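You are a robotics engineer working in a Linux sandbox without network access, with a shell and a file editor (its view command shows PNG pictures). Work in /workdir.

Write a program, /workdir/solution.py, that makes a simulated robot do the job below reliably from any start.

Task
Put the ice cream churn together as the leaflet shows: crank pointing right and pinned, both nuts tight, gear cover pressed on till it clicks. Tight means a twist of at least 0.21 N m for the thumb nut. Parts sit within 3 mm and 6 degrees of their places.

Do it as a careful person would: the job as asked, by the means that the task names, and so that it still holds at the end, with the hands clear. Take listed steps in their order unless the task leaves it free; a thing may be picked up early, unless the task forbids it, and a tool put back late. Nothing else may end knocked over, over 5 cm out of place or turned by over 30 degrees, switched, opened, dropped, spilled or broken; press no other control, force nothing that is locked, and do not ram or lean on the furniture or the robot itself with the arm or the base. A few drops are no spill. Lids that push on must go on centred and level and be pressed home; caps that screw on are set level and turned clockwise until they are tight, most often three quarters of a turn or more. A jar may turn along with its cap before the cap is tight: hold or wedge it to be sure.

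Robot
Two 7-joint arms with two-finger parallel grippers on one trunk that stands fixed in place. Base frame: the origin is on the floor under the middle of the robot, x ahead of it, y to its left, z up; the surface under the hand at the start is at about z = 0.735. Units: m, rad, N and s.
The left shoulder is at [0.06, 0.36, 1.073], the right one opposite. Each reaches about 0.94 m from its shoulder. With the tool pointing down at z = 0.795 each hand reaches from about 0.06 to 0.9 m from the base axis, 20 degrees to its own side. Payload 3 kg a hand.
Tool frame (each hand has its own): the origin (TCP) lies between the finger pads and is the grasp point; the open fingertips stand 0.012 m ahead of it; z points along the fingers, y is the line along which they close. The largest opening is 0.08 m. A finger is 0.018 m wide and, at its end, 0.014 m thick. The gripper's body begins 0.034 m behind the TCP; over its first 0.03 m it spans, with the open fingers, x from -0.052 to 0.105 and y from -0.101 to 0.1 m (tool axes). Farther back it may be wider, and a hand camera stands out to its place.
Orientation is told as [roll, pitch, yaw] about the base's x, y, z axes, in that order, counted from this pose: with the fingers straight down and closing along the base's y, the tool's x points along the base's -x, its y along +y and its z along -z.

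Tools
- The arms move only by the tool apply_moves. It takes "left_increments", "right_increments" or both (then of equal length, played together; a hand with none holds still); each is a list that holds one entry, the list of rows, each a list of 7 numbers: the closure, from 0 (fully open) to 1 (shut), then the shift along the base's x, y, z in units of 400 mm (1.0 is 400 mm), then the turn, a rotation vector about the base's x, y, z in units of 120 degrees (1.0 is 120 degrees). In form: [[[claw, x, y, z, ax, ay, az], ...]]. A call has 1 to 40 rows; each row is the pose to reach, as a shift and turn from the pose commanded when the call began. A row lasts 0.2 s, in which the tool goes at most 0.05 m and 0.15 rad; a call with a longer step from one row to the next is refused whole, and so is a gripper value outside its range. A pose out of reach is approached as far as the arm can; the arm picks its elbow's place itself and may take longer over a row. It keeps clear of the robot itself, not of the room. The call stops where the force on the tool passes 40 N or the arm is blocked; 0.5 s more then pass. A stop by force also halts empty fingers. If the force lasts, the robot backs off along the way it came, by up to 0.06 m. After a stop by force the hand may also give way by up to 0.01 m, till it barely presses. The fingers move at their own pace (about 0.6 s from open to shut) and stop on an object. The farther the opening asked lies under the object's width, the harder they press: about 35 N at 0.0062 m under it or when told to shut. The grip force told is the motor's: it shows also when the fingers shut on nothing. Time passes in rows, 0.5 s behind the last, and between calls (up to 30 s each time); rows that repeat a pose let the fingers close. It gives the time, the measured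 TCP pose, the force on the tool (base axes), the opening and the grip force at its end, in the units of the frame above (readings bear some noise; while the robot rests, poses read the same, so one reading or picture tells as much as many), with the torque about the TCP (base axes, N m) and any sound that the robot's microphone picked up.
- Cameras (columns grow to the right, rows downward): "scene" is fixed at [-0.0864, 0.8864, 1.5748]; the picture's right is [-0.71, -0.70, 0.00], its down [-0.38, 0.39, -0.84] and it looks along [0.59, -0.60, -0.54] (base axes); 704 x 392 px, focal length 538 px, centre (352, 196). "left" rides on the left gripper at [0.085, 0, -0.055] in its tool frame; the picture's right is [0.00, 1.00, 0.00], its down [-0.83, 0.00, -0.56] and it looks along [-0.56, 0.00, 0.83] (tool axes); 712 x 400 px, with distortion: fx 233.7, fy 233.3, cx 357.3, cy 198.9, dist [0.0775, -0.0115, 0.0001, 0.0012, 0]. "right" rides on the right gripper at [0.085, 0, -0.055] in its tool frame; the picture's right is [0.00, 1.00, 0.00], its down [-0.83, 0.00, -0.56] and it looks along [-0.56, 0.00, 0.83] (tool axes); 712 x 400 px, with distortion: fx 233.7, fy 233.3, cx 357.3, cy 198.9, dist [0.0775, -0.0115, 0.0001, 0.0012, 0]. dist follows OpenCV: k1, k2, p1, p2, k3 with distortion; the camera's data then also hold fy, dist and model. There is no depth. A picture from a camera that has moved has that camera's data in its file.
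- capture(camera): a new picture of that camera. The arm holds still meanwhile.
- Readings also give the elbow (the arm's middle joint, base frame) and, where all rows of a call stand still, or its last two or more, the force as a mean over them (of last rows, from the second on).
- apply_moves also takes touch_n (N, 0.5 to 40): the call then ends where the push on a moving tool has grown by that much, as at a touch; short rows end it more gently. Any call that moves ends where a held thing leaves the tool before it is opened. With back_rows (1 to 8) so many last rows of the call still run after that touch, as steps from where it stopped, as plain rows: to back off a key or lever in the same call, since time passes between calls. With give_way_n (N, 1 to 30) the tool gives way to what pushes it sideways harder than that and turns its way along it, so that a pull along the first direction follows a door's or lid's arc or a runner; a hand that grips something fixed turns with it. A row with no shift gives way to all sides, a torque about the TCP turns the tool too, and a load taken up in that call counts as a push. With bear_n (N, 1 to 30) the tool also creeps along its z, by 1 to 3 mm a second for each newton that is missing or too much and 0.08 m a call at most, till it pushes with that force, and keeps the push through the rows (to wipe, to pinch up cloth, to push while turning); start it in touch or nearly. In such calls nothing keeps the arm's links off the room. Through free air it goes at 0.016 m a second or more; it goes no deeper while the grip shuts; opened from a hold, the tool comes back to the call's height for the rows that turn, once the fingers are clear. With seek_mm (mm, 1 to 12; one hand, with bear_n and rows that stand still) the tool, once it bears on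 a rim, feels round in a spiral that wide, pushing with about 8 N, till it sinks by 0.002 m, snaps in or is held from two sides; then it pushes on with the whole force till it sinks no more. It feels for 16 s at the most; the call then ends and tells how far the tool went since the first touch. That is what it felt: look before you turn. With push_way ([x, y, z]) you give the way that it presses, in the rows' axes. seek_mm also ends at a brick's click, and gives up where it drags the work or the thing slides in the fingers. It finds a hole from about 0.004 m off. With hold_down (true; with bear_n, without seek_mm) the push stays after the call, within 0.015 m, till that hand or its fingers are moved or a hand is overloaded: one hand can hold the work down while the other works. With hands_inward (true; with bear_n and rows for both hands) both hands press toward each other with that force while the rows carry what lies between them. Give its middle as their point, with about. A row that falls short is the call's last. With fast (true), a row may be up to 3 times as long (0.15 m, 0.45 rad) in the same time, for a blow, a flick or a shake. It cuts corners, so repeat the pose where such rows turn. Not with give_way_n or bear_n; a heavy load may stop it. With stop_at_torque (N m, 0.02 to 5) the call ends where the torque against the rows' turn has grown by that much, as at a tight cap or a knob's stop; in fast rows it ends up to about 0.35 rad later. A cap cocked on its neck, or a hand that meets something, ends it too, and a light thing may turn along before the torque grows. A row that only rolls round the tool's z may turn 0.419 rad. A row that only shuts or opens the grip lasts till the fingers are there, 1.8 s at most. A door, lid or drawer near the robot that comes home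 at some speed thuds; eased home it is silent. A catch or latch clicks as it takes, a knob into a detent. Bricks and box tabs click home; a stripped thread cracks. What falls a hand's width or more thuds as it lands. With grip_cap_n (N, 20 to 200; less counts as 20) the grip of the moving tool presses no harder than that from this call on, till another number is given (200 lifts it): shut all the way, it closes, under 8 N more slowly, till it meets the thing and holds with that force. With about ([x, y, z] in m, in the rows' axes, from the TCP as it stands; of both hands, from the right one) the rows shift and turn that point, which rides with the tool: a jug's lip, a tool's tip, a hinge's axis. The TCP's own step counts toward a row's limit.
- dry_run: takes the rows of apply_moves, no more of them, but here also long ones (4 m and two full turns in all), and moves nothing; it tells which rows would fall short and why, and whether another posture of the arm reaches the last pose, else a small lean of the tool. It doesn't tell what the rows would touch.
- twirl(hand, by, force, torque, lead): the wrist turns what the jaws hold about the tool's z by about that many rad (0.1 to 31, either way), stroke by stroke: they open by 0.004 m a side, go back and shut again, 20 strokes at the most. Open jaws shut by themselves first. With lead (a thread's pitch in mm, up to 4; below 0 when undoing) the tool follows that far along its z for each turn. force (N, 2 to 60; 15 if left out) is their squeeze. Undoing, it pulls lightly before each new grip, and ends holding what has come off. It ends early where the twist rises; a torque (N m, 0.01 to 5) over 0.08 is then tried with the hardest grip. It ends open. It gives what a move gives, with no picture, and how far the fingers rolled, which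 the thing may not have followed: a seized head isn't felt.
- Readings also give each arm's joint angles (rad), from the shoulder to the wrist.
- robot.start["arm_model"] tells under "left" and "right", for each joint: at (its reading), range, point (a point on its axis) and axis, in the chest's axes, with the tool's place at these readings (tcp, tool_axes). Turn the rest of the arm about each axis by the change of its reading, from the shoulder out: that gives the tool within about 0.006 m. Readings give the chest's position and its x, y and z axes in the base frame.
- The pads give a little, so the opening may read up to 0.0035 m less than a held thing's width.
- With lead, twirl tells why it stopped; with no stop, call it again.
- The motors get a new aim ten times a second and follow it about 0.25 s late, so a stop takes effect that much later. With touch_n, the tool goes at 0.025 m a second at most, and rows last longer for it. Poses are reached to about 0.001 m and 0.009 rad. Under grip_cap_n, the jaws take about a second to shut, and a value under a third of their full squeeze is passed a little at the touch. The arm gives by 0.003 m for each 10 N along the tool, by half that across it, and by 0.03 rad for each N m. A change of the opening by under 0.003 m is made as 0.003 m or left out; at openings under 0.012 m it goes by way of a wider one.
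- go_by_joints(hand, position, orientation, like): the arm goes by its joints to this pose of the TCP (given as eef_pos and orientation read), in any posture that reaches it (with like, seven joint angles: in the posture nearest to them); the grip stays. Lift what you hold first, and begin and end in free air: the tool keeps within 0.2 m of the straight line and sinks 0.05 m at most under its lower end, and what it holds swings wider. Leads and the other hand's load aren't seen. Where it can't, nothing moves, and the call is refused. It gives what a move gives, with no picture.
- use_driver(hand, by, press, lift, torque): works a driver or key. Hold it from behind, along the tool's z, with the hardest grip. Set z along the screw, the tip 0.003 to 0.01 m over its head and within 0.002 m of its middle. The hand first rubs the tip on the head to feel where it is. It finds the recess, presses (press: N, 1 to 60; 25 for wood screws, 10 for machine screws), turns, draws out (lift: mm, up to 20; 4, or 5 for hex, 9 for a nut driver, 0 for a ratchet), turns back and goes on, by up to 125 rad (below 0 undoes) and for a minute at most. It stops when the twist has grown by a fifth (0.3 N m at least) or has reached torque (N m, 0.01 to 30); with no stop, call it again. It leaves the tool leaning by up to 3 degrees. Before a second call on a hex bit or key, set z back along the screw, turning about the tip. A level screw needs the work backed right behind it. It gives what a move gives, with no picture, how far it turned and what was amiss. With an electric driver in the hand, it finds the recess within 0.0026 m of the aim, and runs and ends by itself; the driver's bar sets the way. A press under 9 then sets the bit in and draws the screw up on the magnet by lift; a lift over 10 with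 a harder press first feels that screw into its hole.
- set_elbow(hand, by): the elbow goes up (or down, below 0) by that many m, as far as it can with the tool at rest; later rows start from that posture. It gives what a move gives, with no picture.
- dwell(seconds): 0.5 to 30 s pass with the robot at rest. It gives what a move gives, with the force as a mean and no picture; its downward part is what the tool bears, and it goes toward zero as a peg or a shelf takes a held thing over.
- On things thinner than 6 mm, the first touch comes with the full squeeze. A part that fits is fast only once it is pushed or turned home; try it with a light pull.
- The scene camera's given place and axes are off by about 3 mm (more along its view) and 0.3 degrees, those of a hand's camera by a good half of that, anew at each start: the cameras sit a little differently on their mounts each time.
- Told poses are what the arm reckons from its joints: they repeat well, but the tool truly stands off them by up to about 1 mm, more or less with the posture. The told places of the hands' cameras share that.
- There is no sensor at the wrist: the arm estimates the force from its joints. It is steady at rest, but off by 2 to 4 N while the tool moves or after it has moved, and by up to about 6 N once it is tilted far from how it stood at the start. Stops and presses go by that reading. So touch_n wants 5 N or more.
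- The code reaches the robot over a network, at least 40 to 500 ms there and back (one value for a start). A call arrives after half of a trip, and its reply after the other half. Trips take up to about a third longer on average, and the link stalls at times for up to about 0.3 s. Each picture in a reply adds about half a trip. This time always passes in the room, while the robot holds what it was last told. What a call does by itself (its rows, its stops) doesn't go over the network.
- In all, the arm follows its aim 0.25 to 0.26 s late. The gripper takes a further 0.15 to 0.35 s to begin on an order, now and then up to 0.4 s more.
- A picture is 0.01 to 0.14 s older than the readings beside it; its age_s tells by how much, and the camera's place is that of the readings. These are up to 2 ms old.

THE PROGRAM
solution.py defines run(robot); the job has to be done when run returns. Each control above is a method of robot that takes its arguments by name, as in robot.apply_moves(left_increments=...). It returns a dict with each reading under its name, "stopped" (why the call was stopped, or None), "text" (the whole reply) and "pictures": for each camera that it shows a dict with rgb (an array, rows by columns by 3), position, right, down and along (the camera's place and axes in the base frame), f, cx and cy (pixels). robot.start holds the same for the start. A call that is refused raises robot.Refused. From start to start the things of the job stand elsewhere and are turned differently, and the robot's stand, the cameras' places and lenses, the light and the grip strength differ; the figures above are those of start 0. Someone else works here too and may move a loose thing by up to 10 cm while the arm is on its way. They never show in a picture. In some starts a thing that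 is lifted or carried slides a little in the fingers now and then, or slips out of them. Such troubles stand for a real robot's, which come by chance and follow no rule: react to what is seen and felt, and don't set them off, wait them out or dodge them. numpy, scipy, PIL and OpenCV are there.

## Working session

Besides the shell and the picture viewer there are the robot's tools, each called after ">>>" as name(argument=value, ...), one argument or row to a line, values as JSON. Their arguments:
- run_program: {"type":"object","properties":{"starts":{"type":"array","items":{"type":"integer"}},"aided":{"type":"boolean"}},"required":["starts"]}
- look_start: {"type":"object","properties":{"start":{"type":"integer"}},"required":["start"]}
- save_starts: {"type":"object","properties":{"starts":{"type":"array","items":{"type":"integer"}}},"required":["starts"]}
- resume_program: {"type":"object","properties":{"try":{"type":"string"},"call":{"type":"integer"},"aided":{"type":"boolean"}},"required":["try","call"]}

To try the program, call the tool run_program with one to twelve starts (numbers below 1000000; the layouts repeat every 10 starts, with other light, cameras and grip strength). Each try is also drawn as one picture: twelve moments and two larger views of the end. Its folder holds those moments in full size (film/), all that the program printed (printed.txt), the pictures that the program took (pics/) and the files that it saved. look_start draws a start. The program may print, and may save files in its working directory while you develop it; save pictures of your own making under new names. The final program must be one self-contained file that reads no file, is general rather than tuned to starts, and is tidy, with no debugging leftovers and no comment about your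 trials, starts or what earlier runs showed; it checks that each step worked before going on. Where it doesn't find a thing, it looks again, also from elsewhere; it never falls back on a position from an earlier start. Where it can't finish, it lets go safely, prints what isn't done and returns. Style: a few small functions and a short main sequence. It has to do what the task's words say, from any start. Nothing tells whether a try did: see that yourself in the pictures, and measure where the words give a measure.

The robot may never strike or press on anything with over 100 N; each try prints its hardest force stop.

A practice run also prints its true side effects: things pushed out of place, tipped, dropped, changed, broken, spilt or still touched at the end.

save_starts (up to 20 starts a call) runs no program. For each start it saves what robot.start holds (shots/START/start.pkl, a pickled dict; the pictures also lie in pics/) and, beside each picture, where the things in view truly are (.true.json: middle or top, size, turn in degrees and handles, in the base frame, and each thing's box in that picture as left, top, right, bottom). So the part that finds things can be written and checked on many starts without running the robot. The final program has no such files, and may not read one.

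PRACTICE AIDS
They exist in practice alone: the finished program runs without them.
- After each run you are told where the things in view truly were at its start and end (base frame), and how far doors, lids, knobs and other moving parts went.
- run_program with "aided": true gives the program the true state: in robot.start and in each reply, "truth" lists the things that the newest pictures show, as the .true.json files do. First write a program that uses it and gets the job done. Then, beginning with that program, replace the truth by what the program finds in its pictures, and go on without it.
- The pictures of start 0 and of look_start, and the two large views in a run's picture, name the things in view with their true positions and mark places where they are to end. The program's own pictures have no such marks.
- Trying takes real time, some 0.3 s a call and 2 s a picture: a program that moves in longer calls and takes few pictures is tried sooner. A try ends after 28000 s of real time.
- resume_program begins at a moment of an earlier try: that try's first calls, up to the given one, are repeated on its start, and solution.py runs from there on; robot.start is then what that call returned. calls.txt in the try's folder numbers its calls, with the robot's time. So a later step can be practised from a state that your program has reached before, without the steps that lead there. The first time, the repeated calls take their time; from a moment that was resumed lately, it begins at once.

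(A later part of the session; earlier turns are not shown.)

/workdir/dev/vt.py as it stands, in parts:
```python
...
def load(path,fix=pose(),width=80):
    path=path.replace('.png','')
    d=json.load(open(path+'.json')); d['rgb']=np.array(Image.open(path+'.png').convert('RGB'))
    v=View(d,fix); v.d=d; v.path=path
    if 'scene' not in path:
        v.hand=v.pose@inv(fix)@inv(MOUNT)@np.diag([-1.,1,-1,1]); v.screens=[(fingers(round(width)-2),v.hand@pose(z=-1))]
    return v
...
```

View /workdir/runs/068_start128/film.png

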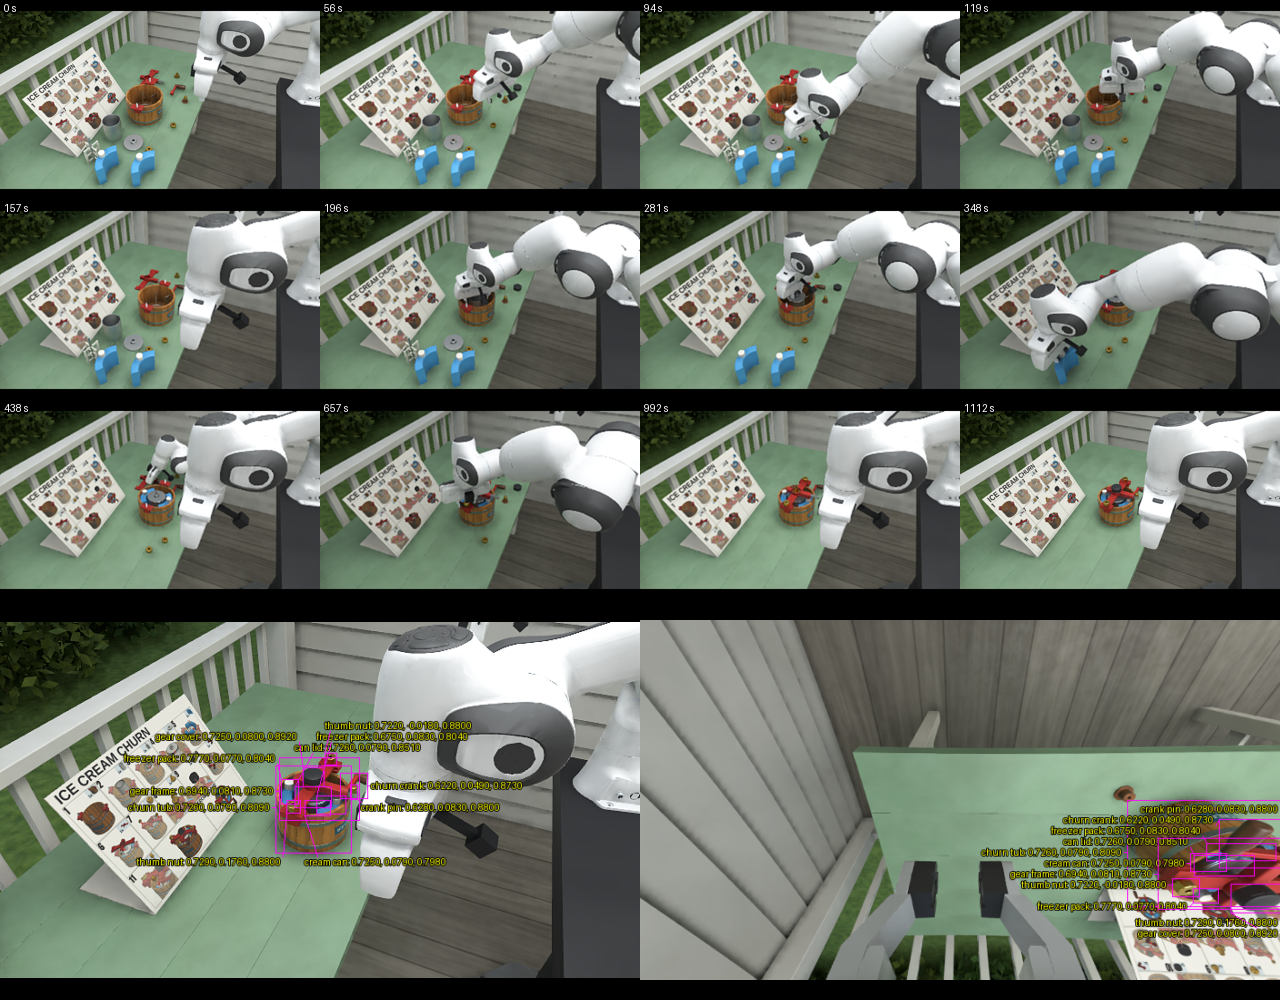

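```bash
cd /workdir; for d in runs/067_* runs/068_*; do echo "== $d"; cut -c1-160 $d/printed.txt; done; grep -n "does not lie as planned" -B14 -A6 solution.py | head -90; tail -70 solution.py
```

```text
== runs/067_start116
gear: something has been moved
== runs/067_start117
tub: something has been moved
gear: the gear does not lie as planned
== runs/067_start118
tub: stopped in row 7 (left hand): the held thing left the tool; the commanded pose is now the measured one
can: the can has slipped
frame: stopped in row 6 (right hand): the held thing left the tool; the commanded pose is now the measured one
== runs/067_start119
gear: the gear does not lie as planned
== runs/067_start120
gear: the gear does not lie as planned
== runs/067_start121
gear: the gear does not lie as planned
== runs/067_start122
lid: stopped in row 5 (left hand): the held thing left the tool; the commanded pose is now the measured one
pack: stopped in row 5 (left hand): the held thing left the tool; the commanded pose is now the measured one
frame: stopped in row 6 (right hand): the held thing left the tool; the commanded pose is now the measured one
gear: the gear does not lie as planned
== runs/067_start123
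pack: stopped in row 5 (left hand): the held thing left the tool; the commanded pose is now the measured one
gear: the gear does not lie as planned
== runs/068_start124
== runs/068_start125
nut: stopped in row 5 (left hand): the held thing left the tool; the commanded pose is now the measured one
gear: stopped in row 5 (right hand): the held thing left the tool; the commanded pose is now the measured one
gear: the gear does not lie as planned
== runs/068_start126
gear: the gear does not lie as planned
== runs/068_start127
frame: stopped in row 5 (right hand): the held thing left the tool; the commanded pose is now the measured one
gear: the gear does not lie as planned
== runs/068_start128
gear: the gear does not lie as planned
== runs/068_start129
gear: the gear does not lie as planned
== runs/068_start130
gear: the gear does not lie as planned
== runs/068_start131
gear: the gear does not lie as planned
1321-    def approach(self, arm, part, grip):
1322-        """Brings the open fingers round the part, measuring it on the way."""
1323-        planned, H, turn = part.pose, part.pose @ grip, 2 * bool(part.figure.period)
1324-        self.travel(arm, arm.drawn_in(pose(*H[:2, 3], TABLE + 200, yaw_of(H))))
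1325-        views = [self.look(arm)]
1326-        self.bench.measure(part, views, (2, 2, 0, 0, 0, turn))
1327-        self.cruise(arm, above(part.pose @ grip, 40))
1328-        arm.go(above(part.pose @ grip, 40), 15)
1329-        views.append(self.look(arm))
1330-        if self.bench.measure(part, views, (1, 1, 0, 0, 0, turn)) < 0.28:
1331-            part.lose()
1332-        if part.shape is GEAR and part.figure.period < 360:
1333-            self.bench.measure_turn(part, views[-1:], (0, 22.5, -22.5, 45), 7)  # its square bore, by whole teeth
1334-        if part.lost or np.any(np.array(apart(planned, part.pose)) > (6, 10)):
1335:            raise Setback(f'the {part.name} does not lie as planned')
1336-        arm.go(above(part.pose @ grip, 22), 9)
1337-        arm.lower(part.pose @ grip)
1338-
1339-    def take(self, part, plan):
1340-        arm = plan.arm
1341-        arm.opening = min(80, plan.width + PICK_GAP)
        arm.opening, lowest, hard_calls = 43, nut.seat[2, 3] - NUT_TRAVEL, 0
        self.travel(arm, H)
        for _ in range(9):
            arm.go(pose(z=30) @ H, 8)
            view = arm.look()
            self.bench.measure_churn(view, nut)
            if self.bench.measure(nut, [view], (0.2, 0.2, 3, 0, 0, 0)) < 0.3:
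                nut.lose()
                break
            down = nut.local[2, 3] < lowest + 1.5
            arm.lower(pose(*nut.pose[:3, 3] + 17 * UP, yaw_of(H)))
            stop = arm.twirl(by=31, lead=THREAD, torque=NUT_TORQUE, force=60 if down else 15)
            run = THREAD * abs(arm.reply['fingers rolled']) / 2 / np.pi
            nut.local = pose(*nut.seat[:2, 3], max(lowest, nut.local[2, 3] - run))
            arm.rise(30, 8)
            hard_calls += down
            if down and 'twist' in stop or hard_calls > 1:
                return True
        raise Setback('the nut does not go down')

    def advance(self, part):
        """Does the next thing that a part needs; tells whether it is done."""
        if part is self.bench.tub:
            return self.fetch()
        return (part.mounted or self.mount(part)) and (part.shape is not NUT or self.tighten(part))

    # -------- setbacks

    def recover(self):
        """Empties the hands: what is still held goes back to where it was taken, what has slipped is lost."""
        for part in self.bench.parts:
            if part.base in self.arms:
                with suppress(Setback):
                    part.base.set_jaws(0)
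                    self.must_hold(part)
                    self.put_down(part, self.taken_at)
            if part.base in self.arms:
                part.lose()
        for arm in self.arms:
            if arm.opening == 0:
                arm.set_jaws(arm.width + 10)

    def achieve(self, part):
        """Works on a part till it is done; tells whether it is."""
        for _ in range(20):
            try:
                self.survey()
                if self.bench.tub.lost:
                    raise Setback('the tub is nowhere to be seen')
                if self.advance(part):
                    return True
            except Setback as setback:
                print(f'{part.name}: {setback}')
                self.recover()
        return False

    def park(self):
        for arm in self.arms:
            with suppress(Setback):
                self.cruise(arm, arm.home)


def run(robot):
    job = Job(robot)
    parts = job.bench.parts
    for i, part in enumerate(parts):
        if not job.achieve(part):
            print('Not done:', ', '.join(p.name for p in parts[i:]))
            break
    job.park()
```

View /workdir/runs/068_start131/film.png

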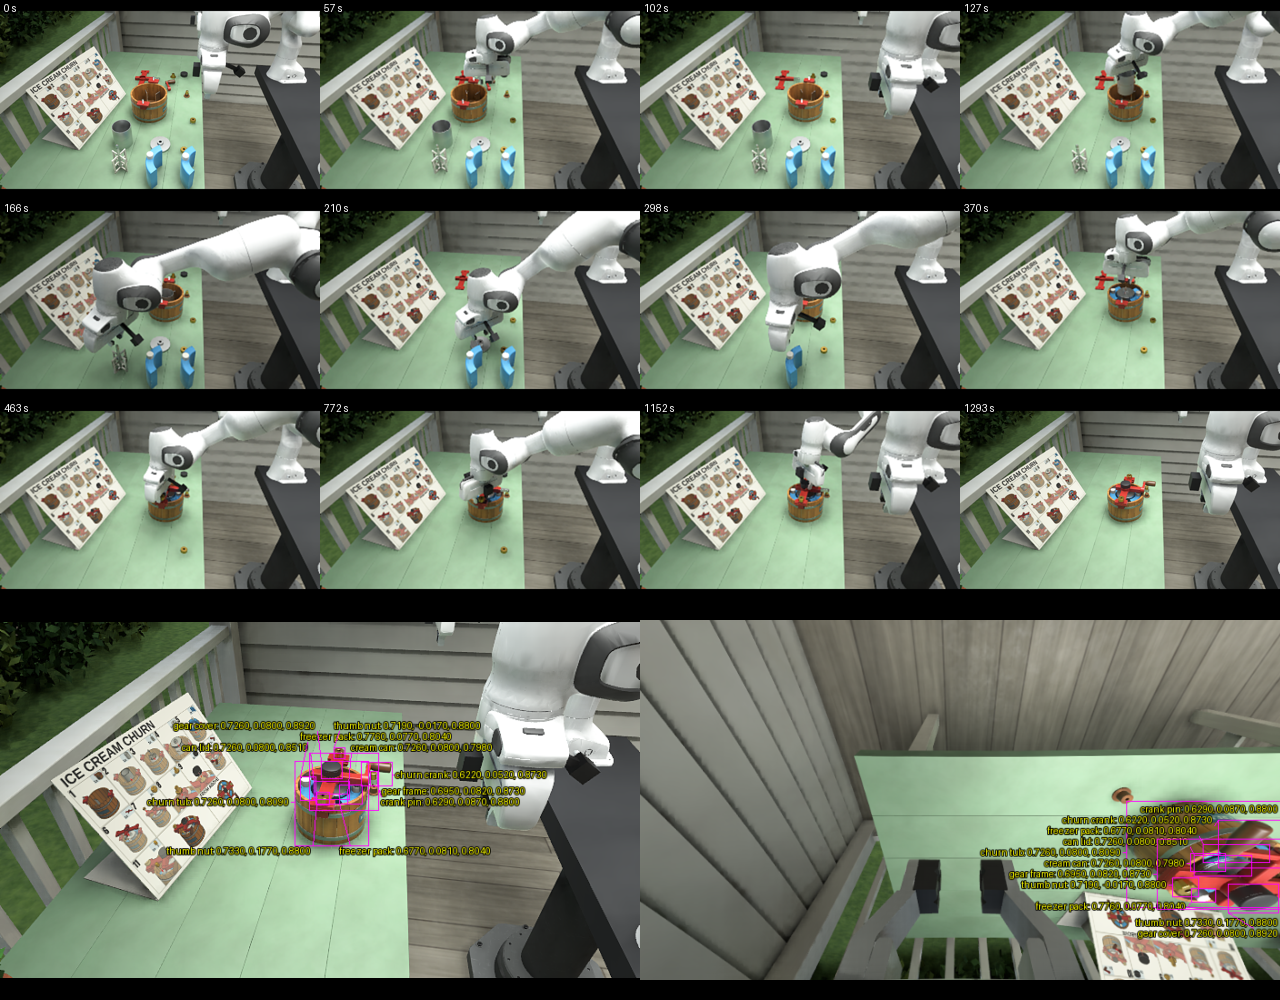

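```bash
cd /workdir; python - <<'E'
import json,glob
f=sorted(glob.glob('shots/8/**/*scene*.true.json',recursive=True)+glob.glob('shots/8/*.true.json'))
print(f)
if f:
    d=json.load(open(f[0]))
    for t in (d if isinstance(d,list) else d.get('things',d)):
        print(str(t)[:200])
E
```

```text
['shots/8/pics/000_scene.true.json']
{'name': 'churn tub', 'centre': [0.78, 0.097, 0.809], 'size': [0.22, 0.169, 0.148], 'yaw': -82.0, 'tilt': 0, 'foot_top_z': [0.735, 0.883], 'box': [300, 171, 353, 239]}
{'name': 'cream can', 'centre': [0.845, 0.28, 0.784], 'size': [0.076, 0.076, 0.098], 'yaw': -92.0, 'tilt': 0, 'foot_top_z': [0.735, 0.833], 'box': [269, 222, 296, 261]}
{'name': 'churn dasher', 'centre': [0.856, 0.41, 0.799], 'size': [0.067, 0.067, 0.128], 'yaw': -104.0, 'tilt': 0, 'foot_top_z': [0.735, 0.863], 'box': [249, 252, 268, 288]}
{'name': 'can lid', 'centre': [0.745, 0.285, 0.746], 'size': [0.084, 0.084, 0.022], 'yaw': -90.0, 'tilt': 0, 'foot_top_z': [0.735, 0.757], 'box': [298, 251, 325, 273]}
{'name': 'freezer pack', 'centre': [0.772, 0.439, 0.79], 'size': [0.122, 0.046, 0.11], 'yaw': -93.0, 'tilt': 0, 'foot_top_z': [0.735, 0.845], 'box': [266, 263, 293, 313]}
{'name': 'freezer pack', 'centre': [0.644, 0.401, 0.79], 'size': [0.122, 0.046, 0.11], 'yaw': -106.0, 'tilt': 0, 'foot_top_z': [0.735, 0.845], 'box': [311, 270, 341, 316]}
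{'name': 'gear frame', 'centre': [0.861, -0.168, 0.745], 'size': [0.222, 0.155, 0.021], 'yaw': -91.0, 'tilt': 0, 'foot_top_z': [0.735, 0.756], 'box': [311, 159, 332, 182]}
{'name': 'drive gear', 'centre': [0.74, -0.267, 0.748], 'size': [0.035, 0.035, 0.026], 'yaw': -69.0, 'tilt': 0, 'foot_top_z': [0.735, 0.761]}
{'name': 'churn crank', 'centre': [0.686, -0.129, 0.747], 'size': [0.095, 0.062, 0.025], 'yaw': -89.0, 'tilt': 0, 'foot_top_z': [0.735, 0.76], 'box': [365, 176, 390, 194]}
{'name': 'crank pin', 'centre': [0.625, -0.065, 0.753], 'size': [0.015, 0.015, 0.035], 'yaw': -90.0, 'tilt': 0, 'foot_top_z': [0.736, 0.771]}
{'name': 'thumb nut', 'centre': [0.666, 0.297, 0.744], 'size': [0.028, 0.028, 0.018], 'yaw': -86.0, 'tilt': 0, 'foot_top_z': [0.735, 0.753]}
{'name': 'thumb nut', 'centre': [0.621, 0.13, 0.744], 'size': [0.028, 0.028, 0.018], 'yaw': -105.0, 'tilt': 0, 'foot_top_z': [0.735, 0.753], 'box': [363, 234, 372, 243]}
{'name': 'gear cover', 'centre': [0.594, -0.194, 0.747], 'size': [0.046, 0.046, 0.025], 'yaw': -62.0, 'tilt': 0, 'foot_top_z': [0.735, 0.76], 'box': [401, 175, 414, 187]}
{'name': 'leaflet', 'centre': [1.023, 0.231, 0.868], 'size': [0.42, 0.193, 0.265], 'yaw': -87.0, 'tilt': 0, 'foot_top_z': [0.735, 1.0], 'box': [176, 124, 297, 280]}
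```

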